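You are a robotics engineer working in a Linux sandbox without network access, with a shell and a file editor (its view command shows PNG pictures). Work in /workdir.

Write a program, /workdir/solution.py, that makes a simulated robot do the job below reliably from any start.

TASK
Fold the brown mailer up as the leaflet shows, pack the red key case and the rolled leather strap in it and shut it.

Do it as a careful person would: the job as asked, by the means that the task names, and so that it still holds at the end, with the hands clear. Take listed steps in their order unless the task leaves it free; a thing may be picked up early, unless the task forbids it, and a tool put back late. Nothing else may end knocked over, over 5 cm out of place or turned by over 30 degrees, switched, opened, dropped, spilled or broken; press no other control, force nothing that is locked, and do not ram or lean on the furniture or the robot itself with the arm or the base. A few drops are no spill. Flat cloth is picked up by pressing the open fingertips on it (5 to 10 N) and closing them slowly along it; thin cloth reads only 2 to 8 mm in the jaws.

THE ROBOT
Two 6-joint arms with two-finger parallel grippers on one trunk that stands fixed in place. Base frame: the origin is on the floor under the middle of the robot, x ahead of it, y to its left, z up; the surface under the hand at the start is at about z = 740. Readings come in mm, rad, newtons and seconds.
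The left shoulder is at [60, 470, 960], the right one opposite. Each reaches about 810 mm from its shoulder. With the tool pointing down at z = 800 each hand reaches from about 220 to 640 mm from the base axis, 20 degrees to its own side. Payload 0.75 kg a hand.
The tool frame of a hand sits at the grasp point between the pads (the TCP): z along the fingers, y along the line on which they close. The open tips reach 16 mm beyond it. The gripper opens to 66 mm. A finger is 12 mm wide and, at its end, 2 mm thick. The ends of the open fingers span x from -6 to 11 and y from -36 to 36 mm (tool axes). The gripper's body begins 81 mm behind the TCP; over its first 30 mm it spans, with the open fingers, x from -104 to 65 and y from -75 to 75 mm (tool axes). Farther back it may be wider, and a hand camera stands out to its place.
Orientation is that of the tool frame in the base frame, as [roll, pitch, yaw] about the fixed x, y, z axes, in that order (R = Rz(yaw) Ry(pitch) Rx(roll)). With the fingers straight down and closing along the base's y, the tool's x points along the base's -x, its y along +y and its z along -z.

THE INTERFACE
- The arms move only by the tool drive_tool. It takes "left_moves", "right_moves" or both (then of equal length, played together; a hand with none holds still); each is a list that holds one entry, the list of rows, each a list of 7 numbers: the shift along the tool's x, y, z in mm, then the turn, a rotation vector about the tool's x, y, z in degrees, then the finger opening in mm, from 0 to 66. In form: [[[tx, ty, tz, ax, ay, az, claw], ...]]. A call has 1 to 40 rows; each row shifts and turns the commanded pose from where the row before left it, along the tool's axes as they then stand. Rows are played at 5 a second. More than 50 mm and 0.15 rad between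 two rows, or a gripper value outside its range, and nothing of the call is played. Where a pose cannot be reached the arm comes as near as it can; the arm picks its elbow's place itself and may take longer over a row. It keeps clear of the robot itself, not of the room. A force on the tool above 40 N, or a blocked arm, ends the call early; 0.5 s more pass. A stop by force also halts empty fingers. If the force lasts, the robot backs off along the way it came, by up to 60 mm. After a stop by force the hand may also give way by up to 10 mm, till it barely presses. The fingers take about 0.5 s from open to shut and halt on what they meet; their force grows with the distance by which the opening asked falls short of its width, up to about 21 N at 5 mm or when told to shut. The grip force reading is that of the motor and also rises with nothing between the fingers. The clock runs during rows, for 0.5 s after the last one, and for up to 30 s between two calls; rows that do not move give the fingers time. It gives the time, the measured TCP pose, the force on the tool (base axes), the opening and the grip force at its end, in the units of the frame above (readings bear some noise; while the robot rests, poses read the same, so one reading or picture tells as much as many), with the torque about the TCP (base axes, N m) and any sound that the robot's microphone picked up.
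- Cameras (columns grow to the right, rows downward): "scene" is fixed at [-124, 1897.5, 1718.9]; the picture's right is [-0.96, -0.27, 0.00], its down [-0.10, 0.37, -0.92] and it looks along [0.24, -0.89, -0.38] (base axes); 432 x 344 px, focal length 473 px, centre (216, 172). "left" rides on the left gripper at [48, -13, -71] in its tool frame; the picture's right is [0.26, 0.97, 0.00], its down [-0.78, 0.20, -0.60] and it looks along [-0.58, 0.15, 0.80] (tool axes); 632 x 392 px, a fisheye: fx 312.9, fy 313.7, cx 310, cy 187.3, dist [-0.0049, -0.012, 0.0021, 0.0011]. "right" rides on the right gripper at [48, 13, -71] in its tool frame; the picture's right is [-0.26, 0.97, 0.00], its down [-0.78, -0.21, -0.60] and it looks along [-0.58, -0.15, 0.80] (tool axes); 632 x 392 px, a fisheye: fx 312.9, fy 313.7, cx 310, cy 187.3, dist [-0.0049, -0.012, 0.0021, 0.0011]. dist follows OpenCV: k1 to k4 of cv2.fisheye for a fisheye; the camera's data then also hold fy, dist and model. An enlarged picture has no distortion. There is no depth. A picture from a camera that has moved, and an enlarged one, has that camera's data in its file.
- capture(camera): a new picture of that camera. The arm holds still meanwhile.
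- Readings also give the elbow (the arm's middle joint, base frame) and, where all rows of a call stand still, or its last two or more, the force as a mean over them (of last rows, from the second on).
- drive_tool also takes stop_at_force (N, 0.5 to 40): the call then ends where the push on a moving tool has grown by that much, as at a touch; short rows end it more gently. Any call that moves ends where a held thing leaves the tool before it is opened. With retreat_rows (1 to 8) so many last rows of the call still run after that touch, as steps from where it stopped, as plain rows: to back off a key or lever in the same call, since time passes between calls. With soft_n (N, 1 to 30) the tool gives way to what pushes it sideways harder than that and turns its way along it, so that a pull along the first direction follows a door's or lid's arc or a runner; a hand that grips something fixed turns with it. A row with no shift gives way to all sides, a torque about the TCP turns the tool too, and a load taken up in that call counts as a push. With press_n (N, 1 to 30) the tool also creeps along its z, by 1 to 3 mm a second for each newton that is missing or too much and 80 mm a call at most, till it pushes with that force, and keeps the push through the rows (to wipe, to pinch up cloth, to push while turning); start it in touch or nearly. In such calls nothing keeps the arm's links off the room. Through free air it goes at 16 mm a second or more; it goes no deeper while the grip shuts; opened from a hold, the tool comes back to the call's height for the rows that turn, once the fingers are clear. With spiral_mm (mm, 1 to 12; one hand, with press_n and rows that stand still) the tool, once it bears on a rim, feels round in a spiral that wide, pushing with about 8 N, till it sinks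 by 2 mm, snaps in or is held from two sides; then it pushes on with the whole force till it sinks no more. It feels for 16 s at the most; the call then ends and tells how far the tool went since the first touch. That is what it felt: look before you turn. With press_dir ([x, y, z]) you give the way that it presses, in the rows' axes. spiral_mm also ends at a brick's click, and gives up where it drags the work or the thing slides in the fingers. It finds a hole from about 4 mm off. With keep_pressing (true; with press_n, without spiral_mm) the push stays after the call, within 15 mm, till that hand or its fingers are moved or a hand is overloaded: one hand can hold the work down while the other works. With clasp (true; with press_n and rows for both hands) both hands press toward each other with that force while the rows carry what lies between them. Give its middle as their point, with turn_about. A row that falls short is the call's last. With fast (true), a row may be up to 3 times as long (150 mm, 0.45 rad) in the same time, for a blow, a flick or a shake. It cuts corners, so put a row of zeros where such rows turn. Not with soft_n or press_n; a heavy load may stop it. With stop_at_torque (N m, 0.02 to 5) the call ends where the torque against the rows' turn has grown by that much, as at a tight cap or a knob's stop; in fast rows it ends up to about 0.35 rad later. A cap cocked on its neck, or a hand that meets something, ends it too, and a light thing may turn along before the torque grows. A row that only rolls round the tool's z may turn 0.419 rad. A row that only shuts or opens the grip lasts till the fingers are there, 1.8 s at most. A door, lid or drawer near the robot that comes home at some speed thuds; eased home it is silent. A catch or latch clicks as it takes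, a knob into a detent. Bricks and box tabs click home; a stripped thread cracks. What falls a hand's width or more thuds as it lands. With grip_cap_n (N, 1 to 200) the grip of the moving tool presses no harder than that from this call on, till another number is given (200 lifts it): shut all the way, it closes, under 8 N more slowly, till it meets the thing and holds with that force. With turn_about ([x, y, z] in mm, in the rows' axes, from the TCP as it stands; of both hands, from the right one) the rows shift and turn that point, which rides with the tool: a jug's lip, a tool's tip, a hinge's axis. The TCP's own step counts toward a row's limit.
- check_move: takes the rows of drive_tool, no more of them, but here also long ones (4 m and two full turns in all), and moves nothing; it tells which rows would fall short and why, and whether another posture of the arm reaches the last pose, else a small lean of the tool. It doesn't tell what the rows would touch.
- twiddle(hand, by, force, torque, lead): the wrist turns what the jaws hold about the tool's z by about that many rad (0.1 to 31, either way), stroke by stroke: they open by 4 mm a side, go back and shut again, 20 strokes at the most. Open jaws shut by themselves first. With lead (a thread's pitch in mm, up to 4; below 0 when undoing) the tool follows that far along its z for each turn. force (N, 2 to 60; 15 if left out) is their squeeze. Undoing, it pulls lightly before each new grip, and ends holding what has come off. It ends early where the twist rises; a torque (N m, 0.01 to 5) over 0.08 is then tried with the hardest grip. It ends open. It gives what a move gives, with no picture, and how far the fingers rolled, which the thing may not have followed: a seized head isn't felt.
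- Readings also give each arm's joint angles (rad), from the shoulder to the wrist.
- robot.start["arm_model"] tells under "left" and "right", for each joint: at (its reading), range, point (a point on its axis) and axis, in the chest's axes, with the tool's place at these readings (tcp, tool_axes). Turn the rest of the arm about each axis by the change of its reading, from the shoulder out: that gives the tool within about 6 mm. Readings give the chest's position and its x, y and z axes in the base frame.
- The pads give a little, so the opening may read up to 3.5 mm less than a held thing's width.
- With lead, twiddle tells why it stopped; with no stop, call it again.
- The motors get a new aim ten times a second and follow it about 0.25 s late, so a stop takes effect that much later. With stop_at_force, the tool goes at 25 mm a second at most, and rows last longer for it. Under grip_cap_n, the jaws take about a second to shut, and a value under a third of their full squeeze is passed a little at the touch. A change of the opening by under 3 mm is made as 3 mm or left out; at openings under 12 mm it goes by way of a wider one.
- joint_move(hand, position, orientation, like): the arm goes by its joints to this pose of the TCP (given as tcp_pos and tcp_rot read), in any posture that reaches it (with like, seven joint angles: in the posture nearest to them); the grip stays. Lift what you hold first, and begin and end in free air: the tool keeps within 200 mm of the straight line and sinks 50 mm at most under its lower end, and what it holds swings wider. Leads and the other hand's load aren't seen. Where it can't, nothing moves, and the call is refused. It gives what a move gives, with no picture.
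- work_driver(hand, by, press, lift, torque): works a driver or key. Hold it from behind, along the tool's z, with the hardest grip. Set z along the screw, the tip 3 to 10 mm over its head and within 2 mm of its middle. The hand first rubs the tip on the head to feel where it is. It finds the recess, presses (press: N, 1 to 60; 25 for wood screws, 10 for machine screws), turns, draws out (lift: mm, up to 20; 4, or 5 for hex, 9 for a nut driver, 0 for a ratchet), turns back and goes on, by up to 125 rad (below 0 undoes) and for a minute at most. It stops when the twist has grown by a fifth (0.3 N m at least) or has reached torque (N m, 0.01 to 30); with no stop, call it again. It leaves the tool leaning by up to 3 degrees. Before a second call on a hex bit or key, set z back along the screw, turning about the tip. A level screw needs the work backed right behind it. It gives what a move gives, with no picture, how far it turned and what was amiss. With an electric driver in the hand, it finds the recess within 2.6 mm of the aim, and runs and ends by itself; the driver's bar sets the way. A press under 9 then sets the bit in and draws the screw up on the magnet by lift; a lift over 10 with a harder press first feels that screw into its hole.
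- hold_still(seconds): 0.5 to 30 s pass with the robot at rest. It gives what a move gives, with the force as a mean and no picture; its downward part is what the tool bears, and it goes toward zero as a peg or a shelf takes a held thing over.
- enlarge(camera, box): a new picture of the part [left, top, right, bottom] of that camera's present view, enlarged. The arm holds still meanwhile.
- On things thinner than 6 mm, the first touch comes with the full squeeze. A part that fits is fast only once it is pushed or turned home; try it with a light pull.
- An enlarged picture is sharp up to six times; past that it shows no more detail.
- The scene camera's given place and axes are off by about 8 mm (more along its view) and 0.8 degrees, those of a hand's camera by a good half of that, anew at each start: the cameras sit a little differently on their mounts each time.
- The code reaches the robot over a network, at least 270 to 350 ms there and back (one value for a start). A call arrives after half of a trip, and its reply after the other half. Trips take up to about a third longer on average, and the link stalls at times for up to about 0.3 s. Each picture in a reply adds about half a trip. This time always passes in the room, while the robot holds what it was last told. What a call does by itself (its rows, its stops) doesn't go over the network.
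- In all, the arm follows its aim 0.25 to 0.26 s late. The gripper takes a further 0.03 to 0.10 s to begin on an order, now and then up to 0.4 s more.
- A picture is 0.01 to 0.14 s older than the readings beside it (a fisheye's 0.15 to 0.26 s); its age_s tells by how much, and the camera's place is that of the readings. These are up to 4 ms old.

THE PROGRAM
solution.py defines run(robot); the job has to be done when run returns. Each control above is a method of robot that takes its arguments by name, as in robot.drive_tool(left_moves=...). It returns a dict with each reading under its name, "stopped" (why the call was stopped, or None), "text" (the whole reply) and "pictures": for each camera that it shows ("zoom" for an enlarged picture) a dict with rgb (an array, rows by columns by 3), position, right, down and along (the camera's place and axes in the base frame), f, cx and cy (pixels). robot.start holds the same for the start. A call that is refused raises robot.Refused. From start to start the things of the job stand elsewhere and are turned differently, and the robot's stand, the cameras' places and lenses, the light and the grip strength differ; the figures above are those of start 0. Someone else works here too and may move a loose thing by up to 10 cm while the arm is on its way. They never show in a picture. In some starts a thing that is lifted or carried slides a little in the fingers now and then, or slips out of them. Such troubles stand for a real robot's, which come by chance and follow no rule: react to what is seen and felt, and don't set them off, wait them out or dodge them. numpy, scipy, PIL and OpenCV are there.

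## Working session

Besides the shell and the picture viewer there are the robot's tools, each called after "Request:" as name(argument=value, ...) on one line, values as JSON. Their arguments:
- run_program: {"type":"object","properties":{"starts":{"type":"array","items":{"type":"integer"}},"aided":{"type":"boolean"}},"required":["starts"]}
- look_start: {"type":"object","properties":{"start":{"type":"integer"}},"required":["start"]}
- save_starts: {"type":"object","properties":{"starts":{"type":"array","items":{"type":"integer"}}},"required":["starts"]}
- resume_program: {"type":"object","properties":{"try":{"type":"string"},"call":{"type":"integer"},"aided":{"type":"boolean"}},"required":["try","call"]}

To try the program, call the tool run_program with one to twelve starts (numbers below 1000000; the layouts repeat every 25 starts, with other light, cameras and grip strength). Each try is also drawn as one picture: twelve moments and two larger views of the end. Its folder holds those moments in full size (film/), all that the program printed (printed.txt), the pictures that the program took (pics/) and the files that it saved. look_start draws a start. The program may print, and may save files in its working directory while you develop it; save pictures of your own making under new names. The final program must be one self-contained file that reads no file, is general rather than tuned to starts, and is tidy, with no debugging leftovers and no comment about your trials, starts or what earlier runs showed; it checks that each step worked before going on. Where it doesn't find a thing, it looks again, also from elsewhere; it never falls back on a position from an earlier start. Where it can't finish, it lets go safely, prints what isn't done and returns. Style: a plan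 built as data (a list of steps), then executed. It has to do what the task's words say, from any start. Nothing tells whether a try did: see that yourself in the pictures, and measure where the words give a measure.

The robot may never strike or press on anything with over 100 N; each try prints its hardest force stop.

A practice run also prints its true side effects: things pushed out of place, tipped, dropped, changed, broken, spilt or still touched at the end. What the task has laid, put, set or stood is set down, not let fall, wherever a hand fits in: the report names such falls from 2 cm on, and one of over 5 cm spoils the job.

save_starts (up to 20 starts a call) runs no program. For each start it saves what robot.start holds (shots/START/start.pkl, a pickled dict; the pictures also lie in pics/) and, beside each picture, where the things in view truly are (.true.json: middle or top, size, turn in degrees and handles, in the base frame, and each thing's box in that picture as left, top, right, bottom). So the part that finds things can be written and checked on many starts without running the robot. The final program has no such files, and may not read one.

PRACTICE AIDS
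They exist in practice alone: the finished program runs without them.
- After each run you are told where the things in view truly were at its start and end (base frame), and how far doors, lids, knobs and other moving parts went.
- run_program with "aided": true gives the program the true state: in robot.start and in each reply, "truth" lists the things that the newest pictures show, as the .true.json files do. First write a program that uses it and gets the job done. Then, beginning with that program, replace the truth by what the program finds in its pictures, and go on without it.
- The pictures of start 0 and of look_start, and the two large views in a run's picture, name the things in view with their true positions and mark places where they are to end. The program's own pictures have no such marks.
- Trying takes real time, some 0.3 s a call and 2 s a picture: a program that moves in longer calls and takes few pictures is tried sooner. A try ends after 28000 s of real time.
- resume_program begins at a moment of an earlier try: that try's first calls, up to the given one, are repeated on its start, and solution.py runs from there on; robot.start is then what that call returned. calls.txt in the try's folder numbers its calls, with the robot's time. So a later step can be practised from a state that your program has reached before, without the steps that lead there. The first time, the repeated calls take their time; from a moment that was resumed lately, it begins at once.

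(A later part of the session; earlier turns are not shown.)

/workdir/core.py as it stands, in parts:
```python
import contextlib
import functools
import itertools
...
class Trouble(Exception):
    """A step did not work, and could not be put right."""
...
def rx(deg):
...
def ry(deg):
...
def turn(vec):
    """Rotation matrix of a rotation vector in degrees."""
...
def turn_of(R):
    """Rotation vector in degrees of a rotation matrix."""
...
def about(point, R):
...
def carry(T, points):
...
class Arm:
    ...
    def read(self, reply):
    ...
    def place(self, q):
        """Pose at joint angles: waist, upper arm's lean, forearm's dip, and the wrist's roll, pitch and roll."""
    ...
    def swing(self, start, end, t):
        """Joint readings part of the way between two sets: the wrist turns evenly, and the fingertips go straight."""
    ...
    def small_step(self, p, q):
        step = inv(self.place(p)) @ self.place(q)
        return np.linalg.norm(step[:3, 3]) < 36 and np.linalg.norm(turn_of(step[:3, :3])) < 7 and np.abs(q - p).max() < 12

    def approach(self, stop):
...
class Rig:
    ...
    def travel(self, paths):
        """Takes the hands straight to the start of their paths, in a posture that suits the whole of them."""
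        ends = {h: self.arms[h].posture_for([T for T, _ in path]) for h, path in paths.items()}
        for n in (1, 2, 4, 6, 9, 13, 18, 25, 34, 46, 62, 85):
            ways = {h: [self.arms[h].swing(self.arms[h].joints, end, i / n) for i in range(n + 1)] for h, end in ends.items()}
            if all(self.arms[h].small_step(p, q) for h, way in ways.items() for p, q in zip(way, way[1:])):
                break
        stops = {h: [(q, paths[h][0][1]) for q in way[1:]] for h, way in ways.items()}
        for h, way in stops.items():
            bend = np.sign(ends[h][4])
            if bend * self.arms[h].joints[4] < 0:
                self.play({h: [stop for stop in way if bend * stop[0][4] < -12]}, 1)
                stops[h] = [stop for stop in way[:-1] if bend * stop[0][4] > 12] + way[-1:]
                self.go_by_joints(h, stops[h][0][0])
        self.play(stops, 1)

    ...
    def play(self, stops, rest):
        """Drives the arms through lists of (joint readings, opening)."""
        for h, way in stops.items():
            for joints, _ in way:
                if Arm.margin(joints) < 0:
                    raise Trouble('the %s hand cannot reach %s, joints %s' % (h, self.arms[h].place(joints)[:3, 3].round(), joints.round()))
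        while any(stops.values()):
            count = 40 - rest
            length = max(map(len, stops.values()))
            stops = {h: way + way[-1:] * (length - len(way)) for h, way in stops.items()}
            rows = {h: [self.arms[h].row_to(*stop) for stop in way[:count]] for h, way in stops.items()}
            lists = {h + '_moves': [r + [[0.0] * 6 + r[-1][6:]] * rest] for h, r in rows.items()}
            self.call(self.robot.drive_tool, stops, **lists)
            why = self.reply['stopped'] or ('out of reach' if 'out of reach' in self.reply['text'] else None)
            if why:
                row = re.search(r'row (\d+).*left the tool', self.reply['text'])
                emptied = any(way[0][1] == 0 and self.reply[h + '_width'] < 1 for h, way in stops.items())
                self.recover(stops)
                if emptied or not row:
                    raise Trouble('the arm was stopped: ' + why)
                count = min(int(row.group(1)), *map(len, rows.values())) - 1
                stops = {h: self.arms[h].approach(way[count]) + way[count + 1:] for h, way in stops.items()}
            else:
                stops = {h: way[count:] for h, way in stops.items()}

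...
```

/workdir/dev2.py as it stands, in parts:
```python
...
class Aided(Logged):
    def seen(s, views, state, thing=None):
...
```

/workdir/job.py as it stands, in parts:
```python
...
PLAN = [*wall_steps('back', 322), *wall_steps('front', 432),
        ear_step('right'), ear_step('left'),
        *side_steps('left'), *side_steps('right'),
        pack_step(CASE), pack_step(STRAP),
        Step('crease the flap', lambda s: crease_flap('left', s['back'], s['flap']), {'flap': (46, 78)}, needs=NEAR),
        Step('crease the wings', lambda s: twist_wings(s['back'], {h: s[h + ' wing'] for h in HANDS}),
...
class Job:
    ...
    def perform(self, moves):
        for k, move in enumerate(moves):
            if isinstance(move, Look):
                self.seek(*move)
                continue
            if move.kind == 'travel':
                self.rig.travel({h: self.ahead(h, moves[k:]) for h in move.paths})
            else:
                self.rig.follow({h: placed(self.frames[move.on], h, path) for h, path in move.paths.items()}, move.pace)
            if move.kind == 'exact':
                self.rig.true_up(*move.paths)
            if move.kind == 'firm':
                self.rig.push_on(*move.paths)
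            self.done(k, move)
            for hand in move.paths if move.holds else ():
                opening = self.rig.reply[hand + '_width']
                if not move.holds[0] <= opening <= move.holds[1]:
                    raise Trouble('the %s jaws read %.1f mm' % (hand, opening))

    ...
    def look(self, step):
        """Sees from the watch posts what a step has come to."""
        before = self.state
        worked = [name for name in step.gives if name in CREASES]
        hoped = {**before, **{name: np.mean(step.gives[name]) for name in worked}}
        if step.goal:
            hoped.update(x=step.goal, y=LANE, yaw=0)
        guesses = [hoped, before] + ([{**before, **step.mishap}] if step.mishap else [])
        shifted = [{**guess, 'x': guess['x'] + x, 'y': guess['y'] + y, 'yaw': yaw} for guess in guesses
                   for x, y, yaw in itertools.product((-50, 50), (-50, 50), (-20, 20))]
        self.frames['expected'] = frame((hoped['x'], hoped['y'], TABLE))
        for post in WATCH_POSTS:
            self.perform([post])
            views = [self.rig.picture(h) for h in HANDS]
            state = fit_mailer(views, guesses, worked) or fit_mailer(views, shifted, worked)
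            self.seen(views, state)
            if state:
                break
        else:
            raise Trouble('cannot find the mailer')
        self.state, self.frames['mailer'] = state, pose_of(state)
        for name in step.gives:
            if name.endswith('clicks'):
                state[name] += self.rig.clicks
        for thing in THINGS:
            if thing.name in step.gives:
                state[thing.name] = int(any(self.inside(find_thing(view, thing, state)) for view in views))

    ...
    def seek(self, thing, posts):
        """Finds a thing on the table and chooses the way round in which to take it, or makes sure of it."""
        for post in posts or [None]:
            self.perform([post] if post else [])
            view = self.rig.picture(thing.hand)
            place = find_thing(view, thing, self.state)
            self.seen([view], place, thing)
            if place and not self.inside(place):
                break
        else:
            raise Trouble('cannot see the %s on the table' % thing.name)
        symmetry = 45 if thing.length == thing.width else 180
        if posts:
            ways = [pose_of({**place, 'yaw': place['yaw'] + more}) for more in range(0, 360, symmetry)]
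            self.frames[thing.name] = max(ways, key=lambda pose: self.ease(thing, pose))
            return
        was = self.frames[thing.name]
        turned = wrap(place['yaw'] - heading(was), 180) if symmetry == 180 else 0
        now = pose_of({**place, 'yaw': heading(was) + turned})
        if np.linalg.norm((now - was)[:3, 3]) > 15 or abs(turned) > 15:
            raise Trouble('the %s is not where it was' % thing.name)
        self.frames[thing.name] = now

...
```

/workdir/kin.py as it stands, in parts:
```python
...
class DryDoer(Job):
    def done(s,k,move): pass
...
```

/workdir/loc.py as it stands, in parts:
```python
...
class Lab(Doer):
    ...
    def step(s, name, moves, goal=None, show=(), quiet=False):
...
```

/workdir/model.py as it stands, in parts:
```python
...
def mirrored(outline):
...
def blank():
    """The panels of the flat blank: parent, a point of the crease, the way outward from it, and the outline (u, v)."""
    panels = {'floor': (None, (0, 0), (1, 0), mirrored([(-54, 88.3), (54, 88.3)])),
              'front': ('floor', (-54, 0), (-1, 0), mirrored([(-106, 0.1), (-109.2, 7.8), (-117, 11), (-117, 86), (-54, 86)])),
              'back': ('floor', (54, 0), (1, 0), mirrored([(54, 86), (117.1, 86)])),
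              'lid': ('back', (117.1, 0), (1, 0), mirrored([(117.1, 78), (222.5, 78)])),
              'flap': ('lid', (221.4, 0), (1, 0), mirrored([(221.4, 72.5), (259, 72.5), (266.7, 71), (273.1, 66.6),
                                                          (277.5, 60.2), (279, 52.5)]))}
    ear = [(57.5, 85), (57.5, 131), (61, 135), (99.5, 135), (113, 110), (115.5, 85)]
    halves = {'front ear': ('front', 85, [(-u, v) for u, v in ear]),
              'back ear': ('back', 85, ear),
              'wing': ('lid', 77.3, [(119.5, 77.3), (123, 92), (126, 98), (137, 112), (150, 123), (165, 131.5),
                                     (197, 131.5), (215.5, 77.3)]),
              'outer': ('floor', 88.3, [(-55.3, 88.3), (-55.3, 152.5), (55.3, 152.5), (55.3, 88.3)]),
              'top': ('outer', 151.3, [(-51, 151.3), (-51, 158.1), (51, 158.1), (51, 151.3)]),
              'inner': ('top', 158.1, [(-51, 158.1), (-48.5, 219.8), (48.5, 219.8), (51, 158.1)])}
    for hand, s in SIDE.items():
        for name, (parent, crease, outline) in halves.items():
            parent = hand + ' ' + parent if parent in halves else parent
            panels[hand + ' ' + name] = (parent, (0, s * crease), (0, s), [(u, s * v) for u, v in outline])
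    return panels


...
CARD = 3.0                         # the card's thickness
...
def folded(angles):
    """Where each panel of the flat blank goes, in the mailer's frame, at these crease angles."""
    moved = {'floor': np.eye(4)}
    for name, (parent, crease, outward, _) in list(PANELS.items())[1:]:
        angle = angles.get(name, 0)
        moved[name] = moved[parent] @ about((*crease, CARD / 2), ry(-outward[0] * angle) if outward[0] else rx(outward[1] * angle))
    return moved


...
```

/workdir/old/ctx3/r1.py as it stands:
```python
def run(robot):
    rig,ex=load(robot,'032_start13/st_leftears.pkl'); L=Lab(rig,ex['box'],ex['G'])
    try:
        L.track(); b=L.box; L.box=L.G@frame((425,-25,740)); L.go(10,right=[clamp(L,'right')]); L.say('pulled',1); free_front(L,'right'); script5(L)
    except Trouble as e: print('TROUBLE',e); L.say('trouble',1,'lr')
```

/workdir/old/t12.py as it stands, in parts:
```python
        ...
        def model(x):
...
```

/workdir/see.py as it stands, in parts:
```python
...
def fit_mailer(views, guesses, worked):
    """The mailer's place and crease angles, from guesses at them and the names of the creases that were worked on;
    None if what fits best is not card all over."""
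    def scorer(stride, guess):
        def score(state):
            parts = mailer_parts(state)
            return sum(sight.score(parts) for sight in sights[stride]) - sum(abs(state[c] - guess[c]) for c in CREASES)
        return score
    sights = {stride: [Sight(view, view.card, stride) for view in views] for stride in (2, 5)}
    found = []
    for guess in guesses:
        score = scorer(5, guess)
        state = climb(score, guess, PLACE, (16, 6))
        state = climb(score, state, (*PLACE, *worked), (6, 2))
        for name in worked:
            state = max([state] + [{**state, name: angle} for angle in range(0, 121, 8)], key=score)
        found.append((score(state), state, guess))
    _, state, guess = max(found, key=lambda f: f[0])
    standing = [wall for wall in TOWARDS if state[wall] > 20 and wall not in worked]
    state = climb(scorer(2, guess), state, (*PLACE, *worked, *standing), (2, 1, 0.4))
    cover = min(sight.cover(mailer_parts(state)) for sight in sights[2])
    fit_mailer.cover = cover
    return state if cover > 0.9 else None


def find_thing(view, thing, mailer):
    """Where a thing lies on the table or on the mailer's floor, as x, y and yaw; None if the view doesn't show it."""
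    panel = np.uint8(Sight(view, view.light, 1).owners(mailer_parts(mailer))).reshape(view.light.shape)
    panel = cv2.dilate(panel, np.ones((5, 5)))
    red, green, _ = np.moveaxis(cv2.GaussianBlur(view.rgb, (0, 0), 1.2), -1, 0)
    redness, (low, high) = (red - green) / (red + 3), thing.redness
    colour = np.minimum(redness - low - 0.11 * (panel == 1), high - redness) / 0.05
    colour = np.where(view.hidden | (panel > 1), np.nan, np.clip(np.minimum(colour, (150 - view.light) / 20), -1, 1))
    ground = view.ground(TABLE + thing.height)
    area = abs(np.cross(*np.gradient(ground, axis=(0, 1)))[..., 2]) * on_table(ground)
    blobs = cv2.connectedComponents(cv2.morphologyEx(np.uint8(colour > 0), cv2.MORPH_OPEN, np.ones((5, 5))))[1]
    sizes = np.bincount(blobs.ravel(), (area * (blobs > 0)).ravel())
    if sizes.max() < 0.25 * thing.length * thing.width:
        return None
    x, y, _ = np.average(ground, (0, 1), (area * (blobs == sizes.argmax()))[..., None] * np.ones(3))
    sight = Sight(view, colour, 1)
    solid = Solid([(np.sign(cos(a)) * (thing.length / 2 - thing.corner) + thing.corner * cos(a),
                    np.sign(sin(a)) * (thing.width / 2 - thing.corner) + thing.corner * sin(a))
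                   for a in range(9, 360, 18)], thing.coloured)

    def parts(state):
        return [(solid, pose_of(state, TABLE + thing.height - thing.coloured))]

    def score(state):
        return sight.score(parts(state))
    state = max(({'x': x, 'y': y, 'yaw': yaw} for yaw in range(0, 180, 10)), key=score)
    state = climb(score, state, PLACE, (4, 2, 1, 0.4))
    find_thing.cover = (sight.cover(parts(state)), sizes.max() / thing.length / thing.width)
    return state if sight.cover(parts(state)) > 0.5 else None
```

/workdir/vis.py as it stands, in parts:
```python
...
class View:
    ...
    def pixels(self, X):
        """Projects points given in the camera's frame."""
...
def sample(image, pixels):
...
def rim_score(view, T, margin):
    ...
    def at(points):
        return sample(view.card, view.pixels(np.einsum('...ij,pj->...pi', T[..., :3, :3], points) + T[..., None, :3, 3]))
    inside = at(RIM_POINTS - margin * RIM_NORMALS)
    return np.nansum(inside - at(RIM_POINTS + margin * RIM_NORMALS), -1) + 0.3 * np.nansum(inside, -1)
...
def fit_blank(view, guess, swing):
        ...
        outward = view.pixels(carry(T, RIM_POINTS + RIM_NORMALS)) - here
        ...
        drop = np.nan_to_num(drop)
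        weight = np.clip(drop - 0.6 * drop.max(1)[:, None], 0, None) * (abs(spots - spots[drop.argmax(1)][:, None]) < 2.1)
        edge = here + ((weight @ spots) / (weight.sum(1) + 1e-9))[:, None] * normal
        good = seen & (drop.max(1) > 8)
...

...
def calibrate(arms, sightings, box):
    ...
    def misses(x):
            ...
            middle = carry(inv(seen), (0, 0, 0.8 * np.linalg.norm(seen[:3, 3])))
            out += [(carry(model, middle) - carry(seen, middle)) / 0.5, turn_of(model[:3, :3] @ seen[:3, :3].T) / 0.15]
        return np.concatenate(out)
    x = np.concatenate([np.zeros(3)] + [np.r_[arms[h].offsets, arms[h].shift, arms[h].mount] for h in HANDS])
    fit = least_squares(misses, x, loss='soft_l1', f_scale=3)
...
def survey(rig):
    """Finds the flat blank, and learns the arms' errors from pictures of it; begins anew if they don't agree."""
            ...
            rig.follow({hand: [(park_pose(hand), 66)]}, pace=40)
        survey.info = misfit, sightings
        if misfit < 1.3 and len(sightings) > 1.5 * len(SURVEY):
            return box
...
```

```bash
cd /workdir && cat moves.py; cat dev2.py; cat r1.py r3.py
```

```text
# ---------------------------------------------------------------- the moves
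# Poses are given in the mailer's frame (u towards the lid, v to the left, z up) as for the right hand, and are
# mirrored for the left one.

class Move(NamedTuple):
    """Hands going along their paths, lists of (pose, opening) that are played together."""
    paths: dict
    pace: float = 25.0             # mm a row
    kind: str = 'plain'            # a 'travel' may change the posture; 'exact' (in air) and 'firm' moves are corrected
    holds: tuple = ()              # the range in which the opening has to read at the end
    on: str = 'mailer'             # the frame that the poses are given in


class Look(NamedTuple):
    """A hand looks for its thing from one post after another; with no posts, it makes sure of it from where it is."""
    thing: Thing
    posts: tuple = ()


ONE_PLY, TWO_PLY, THREE_PLY = (1.0, 4.2), (3.0, 8.0), (7.0, 13.0)


def stop(point, R, opening=0, finger=0, on=np.eye(4)):
    """A pose and an opening that bring the middle of the jaws, or the tip of finger 1 or -1, to a point."""
    return on @ frame(np.array(point) - finger * R[:, 1] * opening / 2, R), opening


def backed(at, distance, opening=None):
    """A stop, drawn back along the fingers."""
    return at[0] @ frame((0, 0, -distance)), at[1] if opening is None else opening


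def bearing(at, depth):
    """A stop at which the hand presses down; under that load the arm gives outward from its shoulder."""
    return frame(depth * np.array([-0.3, -0.3, -1])) @ at[0], at[1]


def both(path):
    return {h: path for h in HANDS}


def grasp(stops, opening, reach, far=110):
    """Hands come along their fingers' line, and shut them on the card at their stops."""
    def paths(distance, opening, rows=1):
        return {h: [backed(at, distance, opening)] * rows for h, at in stops.items()}
    return [Move(paths(far, opening), kind='travel'),
            Move(paths(reach, opening), kind='exact'),
            Move(paths(0, opening), 12),
            Move(paths(0, 0, 4), holds=ONE_PLY)]


def release(stops, opening, far=110):
    return [Move({h: [at] + [backed(at, 0, opening)] * 3 for h, at in stops.items()}, 10),
            Move({h: [backed(at, far, opening)] for h, at in stops.items()})]


def at_goal(moves):
    """Moves made with the mailer where the step is to take it."""
    return [move._replace(on='goal') for move in moves]


def drag_blank(ahead, aside, yaw, flat):
    """Both hands press on the flat card, either side of its middle, and take it along, farther by what they slip."""
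    u, v, spin = (0, 80, -70) if flat else (-12, 112, 100)

    def tips(z, out=0, more=0):
        return {h: [stop((0, -v - out, z), aim(65, 17, spin),
                         on=frame(-0.15 * more * np.array([ahead, -SIDE[h] * aside, 0]), rz(0.35 * more * SIDE[h] * yaw))
                         @ frame((u, 0, 0), rz(SIDE[h] * yaw / 2)))] for h in HANDS}
    moves = [Move(tips(110, 50), kind='travel'), Move(tips(16), kind='exact'), Move(tips(0), 6)]
    after = [Move(tips(0, 0, 1), 8, 'firm'), Move(tips(16, 0, 1), 8), Move(tips(110, 50))]
    return moves + at_goal(after)


def lift_ear(hand, wall):
    """One hand holds the flat wall down; a pad of the other is pinned on the ear's edge and takes it up."""
    k, holder = TOWARDS[wall], OTHER[hand]

    def press(z, out=0):
        return stop((80 * k, -50 - out, z), aim(90, 24), 36)

    def pad(radius, angle, z=0):
        back = np.clip(0.5 * (55 - radius), 0, 9)
        return stop((80 * k - back, -85 - radius * cos(angle), z + radius * sin(angle)), aim(90, 12, -90 * k), 30, -k)
    arc = [pad(r, a, 1) for r, a in ((35, 0), (35, 15), (37, 30), (41, 45), (44, 60), (45, 75), (44, 86))]
    return [Move({holder: [press(90, 20)], hand: [pad(70, 0, 90)]}, kind='travel'),
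            Move({holder: [press(14)], hand: [pad(60, 0, 14)]}, kind='exact'),
            Move({holder: [press(7), bearing(press(7), 13)]}, 6),
            Move({hand: [pad(59, 0, 6)]}, kind='exact'),
            Move({hand: [pad(57, 0, -1), pad(46, 0, 0), pad(36, 0, 2)]}, 4),
            Move({hand: arc}, 8),
            Move({hand: [pad(50, 70), pad(62, 55), pad(75, 55, 40), pad(110, 20, 90)]}),
            Move({holder: [press(15), press(90, 20), press(120, 80)]})]


def wall_pinch(wall, angle, ear, height=44, out=16, slant=22):
    """The jaws on a wall's ear (or, higher up, on the lid and its wing), coming from the side."""
    k, on = TOWARDS[wall], folded({wall: angle, 'right %s ear' % wall: ear})['right %s ear' % wall]
    return stop((k * (54 + height), -85 - out, CARD / 2), aim(90 + k * slant, 90, -90 * k), on=on)


def raise_wall(wall, stands):
    """Both hands pinch the wall's ears and fold it far over, so that it springs back to about upright."""
    def pinch(angle):
        ear = np.interp(angle, (15, 60, 90, 120, 150, 170), (43, 25, 0, -22, -36, -42))
        return wall_pinch(wall, angle, ear, np.interp(angle, (0, 90), (41, 44)), slant=np.interp(angle, (0, 60), (8, 22)))

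    def sweep(start, end):
        return Move(both([pinch(a) for a in np.linspace(start, end, 6)[1:]]), 14, holds=ONE_PLY)
    after = [Move(both([pinch(90)]), 14, holds=ONE_PLY), sweep(90, 140), sweep(140, 154), sweep(154, 90)]
    after += release(both(pinch(88)), 30, 80)
    start = stands if stands > 4 else 0
    moves = grasp(both(pinch(start)), 22 + start / 3, 45, far=90) + [sweep(start, start + 12), sweep(start + 12, 90)]
    return moves + at_goal(after)


def fold_ear(hand, wall, leans):
    """The fingers hook an ear from behind, sweep it round and squeeze it against its wall."""
    k, lean = TOWARDS[wall], 3 + 44 * cos(leans)

    def jaws(behind, before, out, slack=1.0, up=0):
        behind += slack * lean
        return stop((k * (54 + (behind + before) / 2), -85 - out, 44 + up), aim(90, 70), behind - before)
    start = 18 + lean
    hook = [jaws(13, 3, 35), jaws(12, -10, 34), jaws(12, -22, 26), jaws(12, -29, 14), jaws(11, -31, 0),
            jaws(9, -29, -13, 0.8), jaws(8, -25, -24, 0.3)]
    leave = [jaws(2, -12, -29, 0), jaws(3, -28, -22, 0.3), jaws(3, -33, -8, 0.7), jaws(4, -33, 10)]
    return [Move({hand: [jaws(18, start, 80, up=55)]}, kind='travel'),
            Move({hand: [jaws(18, start, 68)]}, kind='exact'),
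            Move({hand: [jaws(18, start, 34)]}, 15),
            Move({hand: hook}, 8, 'firm'),
            Move({hand: [jaws(5, -18, -28, 0), jaws(2, -10, -30, 0)]}, 6),
            Move({hand: [jaws(-1, -1, -30, 0)] * 4}, holds=TWO_PLY),
            Move({hand: leave}, 8),
            Move({hand: [jaws(4, -33, 50), jaws(4, -33, 80, up=55)]})]


def fold_ears(hand, walls, angles):
    """One hand clamps the front wall; the other folds in the ears of these walls on its side."""
    holder = OTHER[hand]

    def clamp(u=-54, z=34):
        return stop((u, -35, z), aim(90, 30, 180))
    after = [Move({holder: [clamp(), clamp(z=31)]}, 10, 'firm')]
    for wall in walls:
        after += fold_ear(hand, wall, angles['back'] if wall == 'back' else 90)
    after += release({holder: clamp(-56)}, 34, 130)
    return grasp({holder: clamp(-57)}, 40, 50, far=100) + at_goal(after)


def lid_pinch(angle, roll=0):
    at, opening = wall_pinch('back', angle, 0, height=95, out=-22, slant=15)
    return about((0, -88, 0), rx(roll)) @ at, opening


def shift_box(hand, leans):
    """One hand takes the mailer along by its lid."""
    after = [Move({hand: [lid_pinch(90)]}, 10, 'firm')] + release({hand: lid_pinch(88)}, 40)
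    return grasp({hand: lid_pinch(leans)}, 50, 78) + at_goal(after)


def roll_side(hand, angles):
    """One hand holds the lid upright; the other scoops up the side, rolls it over the ears and draws its tabs in.

    The ear of a leaning front wall keeps the top crease from bending far enough; then it is bent with the side
    tipped outward."""
    holder, leans, upright = OTHER[hand], angles['back'], 90 + (90 - angles['back']) / 7
    curl = sum(angles[hand + ' ' + panel] for panel in ROLL)

    def pad(radius, angle, z=0):
        return stop((-33, -88.3 - radius * cos(angle), z + radius * sin(angle)), aim(90, 35, -90), 60, -1)

    def tips(out, z, tilt, opening):
        lean = np.interp(tilt, (12, 23, 30), (30, 14, 5))
        return stop((8, -out, z), rx(tilt) @ ry(-lean) @ aim(90, 0, -90), opening, 1)

    def rocked(angle, opening=0, z=26):
        return tips(85 + 0.36 * angle, z, -angle, 0)[0], opening
    moves = grasp({holder: lid_pinch(leans)}, 50, 78) + [Move({holder: [lid_pinch(upright)]}, 10, 'firm')]
    if curl < 25:
        lift = [pad(r, a, 2) for r, a in ((118, 15), (114, 30), (110, 45), (108, 60), (108, 72), (108, 85))]
        moves += [Move({hand: [pad(150, 0, 90)]}, kind='travel'),
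                  Move({holder: [lid_pinch(upright, 5)]}),
                  Move({hand: [pad(145, 0, 5)]}, kind='exact'),
                  Move({hand: [pad(121, 0, 4)]}, 8),
                  Move({hand: [pad(120, 4, 4)], holder: [lid_pinch(upright)]}, 8),
                  Move({hand: lift}, 12),
                  Move({hand: [pad(112, 65), pad(120, 45), pad(150, 30), pad(165, 30)]})]
    if curl < 125:
        moves += [Move({hand: [tips(225, 120, 40, 30)]}, kind='travel'),
                  Move({hand: [tips(215, 66, 45, 30), tips(190, 62, 50, 36)]}, kind='exact'),
                  Move({hand: [tips(154, 92, 52, 44), tips(119, 109, 48, 50), tips(90, 113, 42, 54)]}, 12),
                  Move({hand: [tips(69, 110, 36, 56), tips(52, 97, 30, 58)]}, 7)]
        if angles['front'] < 84:
            outward = ((56, 82), (74, 72), (90, 63), (103, 57), (88, 68), (66, 76))
            moves += [Move({hand: [tips(out, z, 28, 58) for out, z in outward]}, 7)]
    else:
        moves += [Move({hand: [tips(130, 140, 40, 66)]}, kind='travel'),
                  Move({hand: [tips(115, 82, 45, 66)]}, kind='exact'),
                  Move({hand: [tips(88, 80, 45, 66), tips(48, 84, 40, 64)]}, 7)]
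    tuck = [(42, 79, 23, 59), (39, 60, 12, 54), (44.5, 41, 4, 46), (54, 28, 0, 36.5), (62, 20, 0, 28.5)]
    moves += [Move({hand: [tips(*at)]}, 7) for at in tuck]
    moves += [Move({hand: [tips(85, 23, 0, 0)] + [rocked(0)] * 3}, holds=THREE_PLY),
              Move({hand: [bearing(rocked(0), 18)]}, 5),
              Move({hand: [bearing(rocked(a), 18) for a in (15, 30, 30, 30)]}, 2.5),
              Move({hand: [bearing(rocked(30, 46, 34), 18)] * 3}),
              Move({hand: [rocked(26, 54, 30)]}, 8),
              Move({hand: [backed(rocked(26, 54, 30), 70), tips(110, 130, 0, 36)]})]
    return moves + release({holder: lid_pinch(89)}, 40)


def press_side(hand):
    """Shut fingertips press on the inner edge of a rolled side, so that its tabs go right into the floor."""
    def tips(z, out=82):
        return stop((-4, -out, z), ry(-14) @ aim(90, -7, 180))
    return [Move({hand: [tips(130, 130)]}, kind='travel'),
            Move({hand: [tips(80)]}, kind='exact'),
            Move({hand: ([tips(69)] + [bearing(tips(69), 30)] * 4) * 2}, 5),
            Move({hand: [tips(69), tips(85)]}, 8),
            Move({hand: [tips(130, 130)]})]


def jaws_on(thing, u, v, z, opening=0, tip=0):
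    """The jaws across a thing whose lowest edge is at height z, and which is tipped about its length."""
    on = frame((u, v, z + thing.width / 2 * sin(tip)), rx(-tip))
    return stop((0, 0, thing.grip), aim(0, 17, 180), opening, on=on)


def over(thing, *stops, **options):
    """A move to heights and openings over the place where a thing was found."""
    return Move({thing.hand: [jaws_on(thing, 0, 0, z, opening) for z, opening in stops]}, on=thing.name, **options)


def pick_up(thing):
    posts = [Move({thing.hand: [(frame((x, y, z), aim(azimuth, 0)), 66)]}, kind='travel', on='table')
             for x, y, z, azimuth in ((340, -330, 210, 30), (440, -380, 230, 0), (330, -440, 230, -20), (300, -260, 260, 70))]
    return [Look(thing, posts), over(thing, (70, 66), kind='travel'),
            Look(thing), over(thing, (30, 66), kind='exact'),
            Look(thing), over(thing, (0, 66), pace=10),
            over(thing, *[(0, 0)] * 4, holds=thing.holds), over(thing, (40, 0), pace=10, holds=thing.holds)]


def put_back(thing):
    return [over(thing, (90, 0), kind='travel'), over(thing, (15, 0), kind='exact'), over(thing, (0, 0), pace=4),
            over(thing, *[(0, 66)] * 4), over(thing, (90, 66))]


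def put_in(thing):
    """Sets a thing down on its hand's side of the floor, tipped a little so that the finger clears the wall."""
    def at(u, v, z, opening=0, tip=12):
        return jaws_on(thing, u, v, z, opening, tip)
    hand, u, v, loose = thing.hand, 2.5, -thing.aside, thing.width + 6
    return [Move({hand: [at(-25, -170, 90, tip=0)]}, kind='travel', holds=thing.holds),
            Move({hand: [at(-15, v, 90), at(u, v, 78)]}, 18, kind='exact', holds=thing.holds),
            Move({hand: [at(u, v, 15)]}, 12, kind='exact'),
            Move({hand: [at(u, v, CARD)]}, 4),
            Move({hand: [at(u, v, CARD, loose)] * 4}),
            Move({hand: [at(u, v, 30, loose), at(u - 8, v, 80, loose), at(-40, v - 60, 130, loose, 0)]}, 15)]


def crease_flap(hand, leans, bent):
    """One hand holds the lid; the other pinches the flap from the side and twists it over."""
    holder = OTHER[hand]

    def pinch(angle):
        on = folded({'back': 90, 'flap': angle})['flap']
        return stop((221.4 + 34, -52, CARD / 2), aim(90, 90, -90), on=on)
    moves = grasp({holder: lid_pinch(leans)}, 50, 78) + [Move({holder: [lid_pinch(90)]}, 10)]
    moves += grasp({hand: pinch(bent)}, 40, 45)
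    moves += [Move({hand: [pinch(a) for a in range(15, 121, 15)]}, 14, holds=ONE_PLY),
              Move({hand: [pinch(a) for a in (105, 90, 75, 62)]}, 14)]
    return moves + release({hand: pinch(62)}, 24) + release({holder: lid_pinch(89)}, 40)


def twist_wings(leans, bent):
    """Both hands pinch the wings, and each in turn twists its own towards the robot."""
    def pinch(angle, lid=90):
        on = folded({'back': lid, 'right wing': angle})['right wing']
        return stop((168, -77.3 - 24, CARD / 2), aim(112, 90, -90), on=on)
    moves = grasp({h: pinch(bent[h], leans) for h in HANDS}, 40, 48, far=90)
    after = [Move(both([pinch(a) for a in (0, 15, 30, 45)]), 14, holds=ONE_PLY)]
    for hand in HANDS:
        after += [Move({hand: [pinch(a) for a in (60, 75, 90, 102, 114)]}, 14, holds=ONE_PLY),
                  Move({hand: [pinch(a) for a in (100, 85, 70, 55)]}, 14)]
    after += release(both(pinch(55)), 24, 80)
    return moves + at_goal(after)


def squeeze_wings(leans):
    """Both hands sweep the wings in and squeeze them against the lid."""
    def jaws(behind, before, out):
        return stop((54 + 55 * cos(leans) + (behind + before) / 2, -77.3 - out, 120), aim(90, 80), behind - before)
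    sweep = [jaws(13, -31, 24), jaws(13, -32, 12), jaws(12, -32, 0), jaws(8, -30, -12), jaws(4, -22, -20), jaws(2, -12, -23)]
    return [Move(both([jaws(13, -31, 100)]), kind='travel'),
            Move(both([jaws(13, -31, 50)]), kind='exact'),
            Move(both(sweep), 8),
            Move(both([jaws(-1.5, -1.5, -23)] * 4), holds=TWO_PLY),
            Move(both([jaws(2, -12, -23), jaws(3, -26, -20), jaws(3, -32, -8), jaws(4, -32, 10)]), 8),
            Move(both([jaws(4, -32, 50), jaws(4, -32, 110)]))]


def tuck_flap(hand, lid):
    """One hand backs the mailer. The other bends the flap under, takes flap and lid between its fingertips and swings
    them in; then the finger on the lid presses on."""
    holder, backstop = OTHER[hand], stop((59, -15, 52), aim(112, 54))

    def tip(finger, point, opening, tilt):
        R = ry(-tilt) @ aim(90, 20 - max(0, tilt) / 4)
        return stop(np.subtract(point, 6 * R[:, 0]), R, opening, finger)

    def on(panel, u, lid, flap=0):
        return carry(folded({'back': 90, 'lid': lid, 'flap': flap})[panel], (u, 0, 0))

    def steer(lid, flap, tilt, opening=66):
        return tip(1, on('flap', 221.4 + 34, lid, flap), opening, tilt)

    def press(lid, opening, tilt):
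        return tip(-1, on('lid', 221.4 - 40, lid), opening, tilt)
    start = steer(lid, 55, 6)
    under = [(4, 72), (7, 88), (9, 102), (14, 116)] if lid < 22 else [(lid + 6, 74), (lid + 6, 92), (lid, 108), (40, 122)]
    pinch = [steer(*under[-1], 2, 50), steer(under[-1][0] / 2 + 21, 122, 2, 43), steer(42, 122, 4, 39)]
    swing = [steer(a, 122, min(a - 38, 30), 36.5) for a in (50, 58, 66, 76)]
    return [Move({hand: [backed(start, 35)], holder: [backed(backstop, 130)]}, kind='travel'),
            Move({hand: [backed(start, 10)], holder: [backed(backstop, 20)]}, kind='exact'),
            Move({holder: [backstop]}, 8),
            Move({hand: [steer(a, flap, 6) for a, flap in under]}, 6),
            Move({hand: pinch}, 6),
            Move({hand: swing[:2]}, 6),
            Move({hand: swing[2:]}, 6),
            Move({hand: [press(79, 39, 20), press(81, 45, 12)]}, 5),
            Move({hand: [press(83, 60, 4), press(88, 62, 0), press(94, 62, 0)]}, 5),
            Move({hand: [tip(-1, (-10, 0, 90), 62, 0)], holder: [backed(backstop, 20)]}, 10),
            Move({hand: [tip(-1, (-10, -60, 170), 62, 0)], holder: [backed(backstop, 130)]})]


def press_lid(hand):
    """Shut fingertips press the front of the lid down on the walls."""
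    def tips(z, v=0):
        return stop((-38, v, z), aim(90, 10))
    return [Move({hand: [tips(150, -40)]}, kind='travel'),
            Move({hand: [tips(105)]}, kind='exact'),
            Move({hand: [tips(66)] + [bearing(tips(66), 8)] * 2}, 6),
            Move({hand: [tips(66), tips(80)]}, 8),
            Move({hand: [tips(170, -60)]})]
import pickle, time, os, json
np.set_printoptions(precision=1, suppress=True, linewidth=220)
def log(s): open('log.txt', 'a').write(s + '\n')
def PANEL(n):
    n = n.replace('brown mailer ', '').replace('wall top', 'top').replace(' wall', '').replace('lid wing', 'wing').replace('tuck ', '')
    return n
SHORT = lambda n: n.replace('right ', 'R').replace('left ', 'L').replace(' ear', 'E')
class Spy:
    def __init__(s, robot, n=0):
        s._r, s.n, s.start, s.Refused, s.truth = robot, n, robot.start, robot.Refused, robot.start.get('truth')
        s.pics = []
    def __getattr__(s, k):
        f = getattr(s._r, k)
        def g(**a):
            r = f(**a); s.n += 1; s.truth = r.get('truth', s.truth)
            odd = [l for l in r['text'].split('\n') if not l.startswith(('t:', 'left_', 'right_', 'chest', 'left joints', 'right joints', 'taken')) and 'times; it has' not in l and 'stops so far' not in l and l.strip()]
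            if odd: log('  TEXT %d %s' % (s.n, odd))
            return r
        return g
def tdict(rig): return {t['name']: t for t in rig.robot.truth or []}
def true_angles(rig):
    T = tdict(rig); out = {PANEL(k): t['now'] for k, t in T.items() if 'now' in t}
    B = truebox(rig)
    for wall, part in (('back', 'back ear'), ('front', 'front ear'), ('lid', 'lid wing')):
        for k, t in T.items():
            if k.endswith(part) and B is not None and wall not in out and (wall != 'lid' or 'back' in out):
                ax = B[:3, :3].T @ np.array(t['axis']) * (1 if 'left' in k else -1)
                out[wall] = np.degrees(np.arctan2(ax[2] * (-1 if wall == 'front' else 1), ax[0])) % 360
                out[wall] = wrap(out[wall] - (out['back'] if wall == 'lid' else 0))
    return out
def truebox(rig):
    m = tdict(rig).get('brown mailer')
    return frame([*m['centre'][:2], 740], rz(wrap(m['yaw'] + 90))) if m else None
NAMES = {'key case': 'red key case', 'leather strap': 'rolled leather strap'}
def pack(view):
    d = {k: v for k, v in view.lens.items() if k != 'rgb'}
    d['png'] = cv2.imencode('.png', view.lens['rgb'])[1].tobytes(); d['arm'] = dict(view.arm.__dict__)
    return d
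def unpack(d):
    arm = Arm.__new__(Arm); arm.__dict__.update(d['arm'])
    p = dict(d); p['rgb'] = cv2.imdecode(np.frombuffer(d['png'], np.uint8), 1)
    return View(p, arm)
class Logged(Job):
    """logs the truth at every move, saves states and pictures"""
    name = ''; G = np.eye(4)
    def __init__(s, rig): Job.__init__(s, rig); s.last = {}; s.index = 0
    def changed(s, k, x, tol=1.2):
        c = np.abs(x - s.last.get(k, 0)).max() > tol
        if c: s.last[k] = x
        return c
    def tell(s, tag, hands=()):
        rig = s.rig; T = tdict(rig); m = T.get('brown mailer'); box = s.frames.get('mailer', np.eye(4))
        o = '[%d %.0fs] %s ' % (rig.robot.n, rig.reply['t'], tag)
        if m and s.changed('box', np.r_[m['centre'], m['yaw'], m['tilt']], 0.5): o += 'box(%d %d %d)y%dt%d ' % (m['centre'][0], m['centre'][1], m['centre'][2] - 741, m['yaw'] + 90, m['tilt'])
        o += ' '.join('%s=%d' % (SHORT(k), round(a)) for k, a in sorted(true_angles(rig).items()) if s.changed(k, a))
        o += ''.join(' %s(%d %d %d)y%dt%d' % (k[-5:].strip(), *(np.array(T[k]['centre']) - (0, 0, 740)), T[k]['yaw'], T[k]['tilt']) for k in NAMES.values() if k in T and s.changed(k, np.r_[T[k]['centre'], T[k]['yaw'], T[k]['tilt']]))
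        A = true_angles(rig)
        for h in hands:
            if A.get(h + ' inner', 0) > 90 and rig.reply[h + '_width'] < 40 and s.index < 12 and ('left' if s.index < 10 else 'right') == h: o += ' {%.1f %.1f %.1f}' % (A.get(h + ' outer', 0), A.get(h + ' top', 0), A[h + ' inner'] + A.get(h + ' top', 0))
        I = lambda v: ' '.join('%d' % round(x) for x in v)
        for h in hands:
            W = rig.where(h); g = rig.arms[h].goal; B = inv(box)
            if getattr(s, 'fine', 0): o += ' r(%s)' % I(B[:3, :3] @ turn_of(W[:3, :3] @ g[:3, :3].T))
            o += ' |%s e(%s) F(%s) w%s' % (h[0], I(B[:3, :3] @ (W - g)[:3, 3]), I(B[:3, :3] @ rig.reply[h + '_ft_force']), rig.reply[h + '_width'])
        log(o)
    def done(s, k, move):
        s.tell('%s %d%s' % (s.name, k, move.kind[0]), list(move.paths))
    def keep(s, tag, views):
        pickle.dump(dict(tag=tag, index=s.index, views=[pack(v) for v in views], truth=s.rig.robot.truth, G=s.G, frames=dict(s.frames), measures=dict(s.state)),
                    open('ds_%03d.pkl' % s.rig.robot.n, 'wb'))
    def save(s):
        rig = s.rig
        d = dict(arms={h: dict(a.__dict__) for h, a in rig.arms.items()}, n=rig.robot.n, clicks=rig.clicks, reply={k: v for k, v in rig.reply.items() if k != 'pictures'},
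                 job={k: v for k, v in s.__dict__.items() if k != 'rig'}, truth=rig.robot.truth)
        pickle.dump(d, open('st_%d.pkl' % rig.robot.n, 'wb'))
    def do(s, step):
        old = s.name; s.name = ('q%d' if 'square' in step.name or 'near' in step.name else 's%d') % s.index; s.save(); log('== %d %s (call %d)' % (s.index, step.name, s.rig.robot.n))
        Job.do(s, step); s.name = old
    def let_go(s):
        log('  LET GO'); print('  let go at', s.name, s.rig.robot.n); Job.let_go(s); s.tell('let go')
def load(cls, robot, path):
    d = pickle.load(open('/workdir/runs/' + path, 'rb'))
    rig = Rig.__new__(Rig); rig.robot = Spy(robot, d['n']); rig.reply = d['reply']; rig.arms = {}; rig.clicks = 0; rig.robot.truth = d['truth']
    for h in HANDS:
        rig.arms[h] = Arm.__new__(Arm); rig.arms[h].__dict__.update(d['arms'][h])
    rig.accepted = {h: a.told for h, a in rig.arms.items()}
    job = cls(rig); job.__dict__.update(d['job'])
    if 'measures' in d['job']: job.state = {**Job(rig).state, **job.measures, 'key case': 0, 'leather strap': 0}; job.frames['table'] = frame((0, 0, TABLE))
    return job
class Aided(Logged):
    def seen(s, views, state, thing=None):
        s.keep(thing.name if thing else 'look', views)
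        if thing:
            t = tdict(s.rig).get(NAMES[thing.name])
            log('  SEEK %s %s true %s' % (thing.name, state and {k: round(v) for k, v in state.items()}, t and (carry(s.G, t['centre']), t['yaw']))); return
        s.tell('look'); B = truebox(s.rig); A = true_angles(s.rig)
        o = '  SEE cover %.3f ' % fit_mailer.cover
        if state:
            o += '(%.0f %.0f %.1f) ' % tuple(state[k] for k in PLACE)
            if B is not None: B = s.G @ B; o += 'e(%.1f %.1f %.1f) ' % (state['x'] - B[0, 3], state['y'] - B[1, 3], state['yaw'] - heading(B))
            o += ' '.join('%s %d/%s' % (SHORT(k), round(state[k]), round(A[k]) if k in A else '?') for k in CREASES if (abs(state[k] - A[k]) > 6 if k in A else False) or abs(state[k] - s.state[k]) > 3)
        log(o)
    def look(s, step):
        Job.look(s, step); s.save()
        bad = {k: round(s.state[k]) for k, (a, b) in step.gives.items() if not a <= s.state[k] <= b}
        if bad: print('  after', s.name, bad); log('  BAD %s' % bad)
    def begin(s):
        Job.begin(s); box = s.frames['mailer']
        s.keep('survey', [v for v, _ in survey.info[1]])
        B = truebox(s.rig)
        if B is not None: s.G = frame(box[:3, 3] - B[:3, 3]); log('gauge %s yaw %.1f' % (s.G[:3, 3], heading(box) - heading(B)))
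        log('survey %s %.1f misfit %.2f n %d' % (box[:3, 3], heading(box), survey.info[0], len(survey.info[1]))); s.tell('survey')
def go(job, first=0, last=99):
    try:
        for job.index in range(first, min(last + 1, len(PLAN))): job.do(PLAN[job.index])
        print('all done', round(job.rig.reply['t']))
    except Trouble as e:
        job.let_go(); print('GAVE UP at', job.index, e); log('GAVE UP %s' % e)
    job.save()
def run(robot):
    job = Aided(Rig(Spy(robot))); job.begin(); go(job)
def run(robot):
    import glob
    for path, first, last in STATES:
        d = pickle.load(open('/workdir/runs/' + path, 'rb'))
        if np.allclose(d['reply']['right_tcp_pos'], robot.start['right_tcp_pos'], atol=0.5) and np.allclose(d['reply']['left_tcp_pos'], robot.start['left_tcp_pos'], atol=0.5) and abs(d['reply']['t'] - robot.start['t']) < 3:
            job = load(Aided, robot, path); job.fine = 0; print(path); job.frames['mailer'] = frame(ERR) @ job.frames['mailer']; go(job, first, last); return
    print('no state', robot.start['t'], robot.start['right_tcp_pos'])
```

```bash
cd /workdir && mkdir -p old/pre_tidy && cp core.py model.py vis.py see.py moves.py job.py main.py old/pre_tidy/ && awk 'length > 120 {print FILENAME": "FNR": "length}' core.py model.py vis.py see.py moves.py job.py main.py; python3 -m pyflakes --version; python3 -m pycodestyle --version; ls runs | tail -15; ls runs/074_start44 | head -30; grep -il "slid\|slip" runs/07*/*.txt | head
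```

```text
core.py: 213: 122
core.py: 284: 126
core.py: 313: 140
model.py: 11: 127
model.py: 43: 131
vis.py: 112: 121
vis.py: 149: 122
vis.py: 187: 121
moves.py: 69: 121
moves.py: 107: 122
moves.py: 237: 126
moves.py: 294: 125
moves.py: 321: 122
job.py: 32: 122
job.py: 55: 126
job.py: 60: 123
job.py: 71: 125
job.py: 211: 121
069_start42
070_start29
071_start29
072_start29
073_start29
074_start43
074_start44
074_start45
074_start46
074_start47
074_start48
074_start49
074_start51
074_start54
074_start66
calls.txt
ds_035.pkl
ds_047.pkl
ds_060.pkl
ds_071.pkl
ds_086.pkl
ds_108.pkl
ds_121.pkl
ds_133.pkl
ds_150.pkl
ds_181.pkl
ds_213.pkl
ds_225.pkl
ds_262.pkl
ds_270.pkl
ds_306.pkl
ds_317.pkl
ds_319.pkl
ds_321.pkl
ds_323.pkl
ds_338.pkl
ds_340.pkl
ds_342.pkl
ds_345.pkl
ds_362.pkl
ds_388.pkl
ds_411.pkl
ds_423.pkl
ds_442.pkl
ds_459.pkl
python3.13: No module named pyflakes
python3.13: No module named pycodestyle
```

```bash
cd /workdir && cat > /tmp/ed.py <<'EOF'
def sub(path, old, new):
    s = open(path).read()
    assert s.count(old) == 1, (path, old, s.count(old))
    open(path, 'w').write(s.replace(old, new))

sub('core.py', 'import contextlib\n', '''"""Folds the mailer up, packs the key case and the leather strap in it, and shuts it.

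The hand cameras first find the flat blank, which also serves to learn the errors of the arms' readings. Then the steps
of PLAN are carried out in turn. After each, a model of the folded mailer is fitted to pictures from both hands; a step
whose result lies outside its ranges is tried again from the state that was seen. Lengths are in mm, angles in degrees.
"""
import contextlib
''')
sub('core.py', '''        return np.linalg.norm(step[:3, 3]) < 36 and np.linalg.norm(turn_of(step[:3, :3])) < 7 and np.abs(q - p).max() < 12
''', '''        shift, rotation = np.linalg.norm([step[:3, 3], turn_of(step[:3, :3])], axis=1)
        return shift < 36 and rotation < 7 and np.abs(q - p).max() < 12
''')
sub('core.py', '''            ways = {h: [self.arms[h].swing(self.arms[h].joints, end, i / n) for i in range(n + 1)] for h, end in ends.items()}
''', '''            ways = {h: [self.arms[h].swing(self.arms[h].joints, end, i / n) for i in range(n + 1)]
                    for h, end in ends.items()}
''')
sub('core.py', '''                    raise Trouble('the %s hand cannot reach %s, joints %s' % (h, self.arms[h].place(joints)[:3, 3].round(), joints.round()))
''', '''                    raise Trouble('the %s hand cannot reach %s' % (h, self.arms[h].place(joints)[:3, 3].round()))
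''')
sub('model.py', '''              'front': ('floor', (-54, 0), (-1, 0), mirrored([(-106, 0.1), (-109.2, 7.8), (-117, 11), (-117, 86), (-54, 86)])),
''', '''              'front': ('floor', (-54, 0), (-1, 0), mirrored([(-106, 0.1), (-109.2, 7.8), (-117, 11), (-117, 86),
                                                              (-54, 86)])),
''')
sub('model.py', '''                                                          (277.5, 60.2), (279, 52.5)]))}
''', '''                                                            (277.5, 60.2), (279, 52.5)]))}
''')
sub('model.py', '''        moved[name] = moved[parent] @ about((*crease, CARD / 2), ry(-outward[0] * angle) if outward[0] else rx(outward[1] * angle))
''', '''        bend = ry(-outward[0] * angle) if outward[0] else rx(outward[1] * angle)
        moved[name] = moved[parent] @ about((*crease, CARD / 2), bend)
''')
sub('vis.py', '''        return sample(view.card, view.pixels(np.einsum('...ij,pj->...pi', T[..., :3, :3], points) + T[..., None, :3, 3]))
''', '''        moved = np.einsum('...ij,pj->...pi', T[..., :3, :3], points) + T[..., None, :3, 3]
        return sample(view.card, view.pixels(moved))
''')
sub('vis.py', '''        weight = np.clip(drop - 0.6 * drop.max(1)[:, None], 0, None) * (abs(spots - spots[drop.argmax(1)][:, None]) < 2.1)
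''', '''        at_peak = abs(spots - spots[drop.argmax(1)][:, None]) < 2.1
        weight = np.clip(drop - 0.6 * drop.max(1)[:, None], 0, None) * at_peak
''')
sub('vis.py', '''            out += [(carry(model, middle) - carry(seen, middle)) / 0.5, turn_of(model[:3, :3] @ seen[:3, :3].T) / 0.15]
''' if False else '''            out += [(carry(model, middle) - carry(seen, middle)) / 0.5, turn_of(model[:3, :3] @ seen[:3, :3].T) / 0.15]
''', '''            out += [(carry(model, middle) - carry(seen, middle)) / 0.5,
                    turn_of(model[:3, :3] @ seen[:3, :3].T) / 0.15]
''')
sub('vis.py', '''        survey.info = misfit, sightings
''', '''        survey.info = misfit, sightings  #dev
''')
sub('see.py', '''    fit_mailer.cover = cover
''', '''    fit_mailer.cover = cover  #dev
''')
sub('see.py', '''sizes.max() / thing.length / thing.width)
''', '''sizes.max() / thing.length / thing.width)  #dev
''')
sub('job.py', 'self.done(k, move)\n', 'self.done(k, move)  #dev\n')
sub('job.py', 'self.seen(views, state)\n', 'self.seen(views, state)  #dev\n')
sub('job.py', 'self.seen([view], place, thing)\n', 'self.seen([view], place, thing)  #dev\n')
EOF
python3 /tmp/ed.py; awk 'length > 120 {print FILENAME": "FNR": "$0}' core.py model.py vis.py see.py moves.py job.py main.py
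```

```text
vis.py: 190: # Views of the blank: azimuth from the arm's own, tilt, spin, distance, and the point looked at (u, v to the hand's side)
moves.py: 69:                          on=frame(-0.15 * more * np.array([ahead, -SIDE[h] * aside, 0]), rz(0.35 * more * SIDE[h] * yaw))
moves.py: 107:         return wall_pinch(wall, angle, ear, np.interp(angle, (0, 90), (41, 44)), slant=np.interp(angle, (0, 60), (8, 22)))
moves.py: 237:              for x, y, z, azimuth in ((340, -330, 210, 30), (440, -380, 230, 0), (330, -440, 230, -20), (300, -260, 260, 70))]
moves.py: 294:     sweep = [jaws(13, -31, 24), jaws(13, -32, 12), jaws(12, -32, 0), jaws(8, -30, -12), jaws(4, -22, -20), jaws(2, -12, -23)]
moves.py: 321:     under = [(4, 72), (7, 88), (9, 102), (14, 116)] if lid < 22 else [(lid + 6, 74), (lid + 6, 92), (lid, 108), (40, 122)]
job.py: 32:     lifts = [Step('lift the ' + ear, lambda s, hand=hand: lift_ear(hand, wall), {ear: (28, 60)}, needs=square(x), tries=5)
job.py: 55:     return Step('pack the ' + thing.name, lambda s: pick_up(thing) + put_in(thing), {thing.name: (1, 1)}, needs=NEAR, tries=6)
job.py: 60: TUCK = Step('tuck in the flap', lambda s: tuck_flap('right', s['lid'] + s['back'] - 90), {'lid': (70, 98), 'flap': HIDDEN},
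job.py: 71:         Step('press the lid home', lambda s: press_lid('right'), {'lid': (87, 98), 'flap': HIDDEN}, needs=TUCK, mishap=AJAR)]
job.py: 211:         """Puts back a thing that is held aloft; opens the jaws a little and draws the hands back along their fingers."""
```

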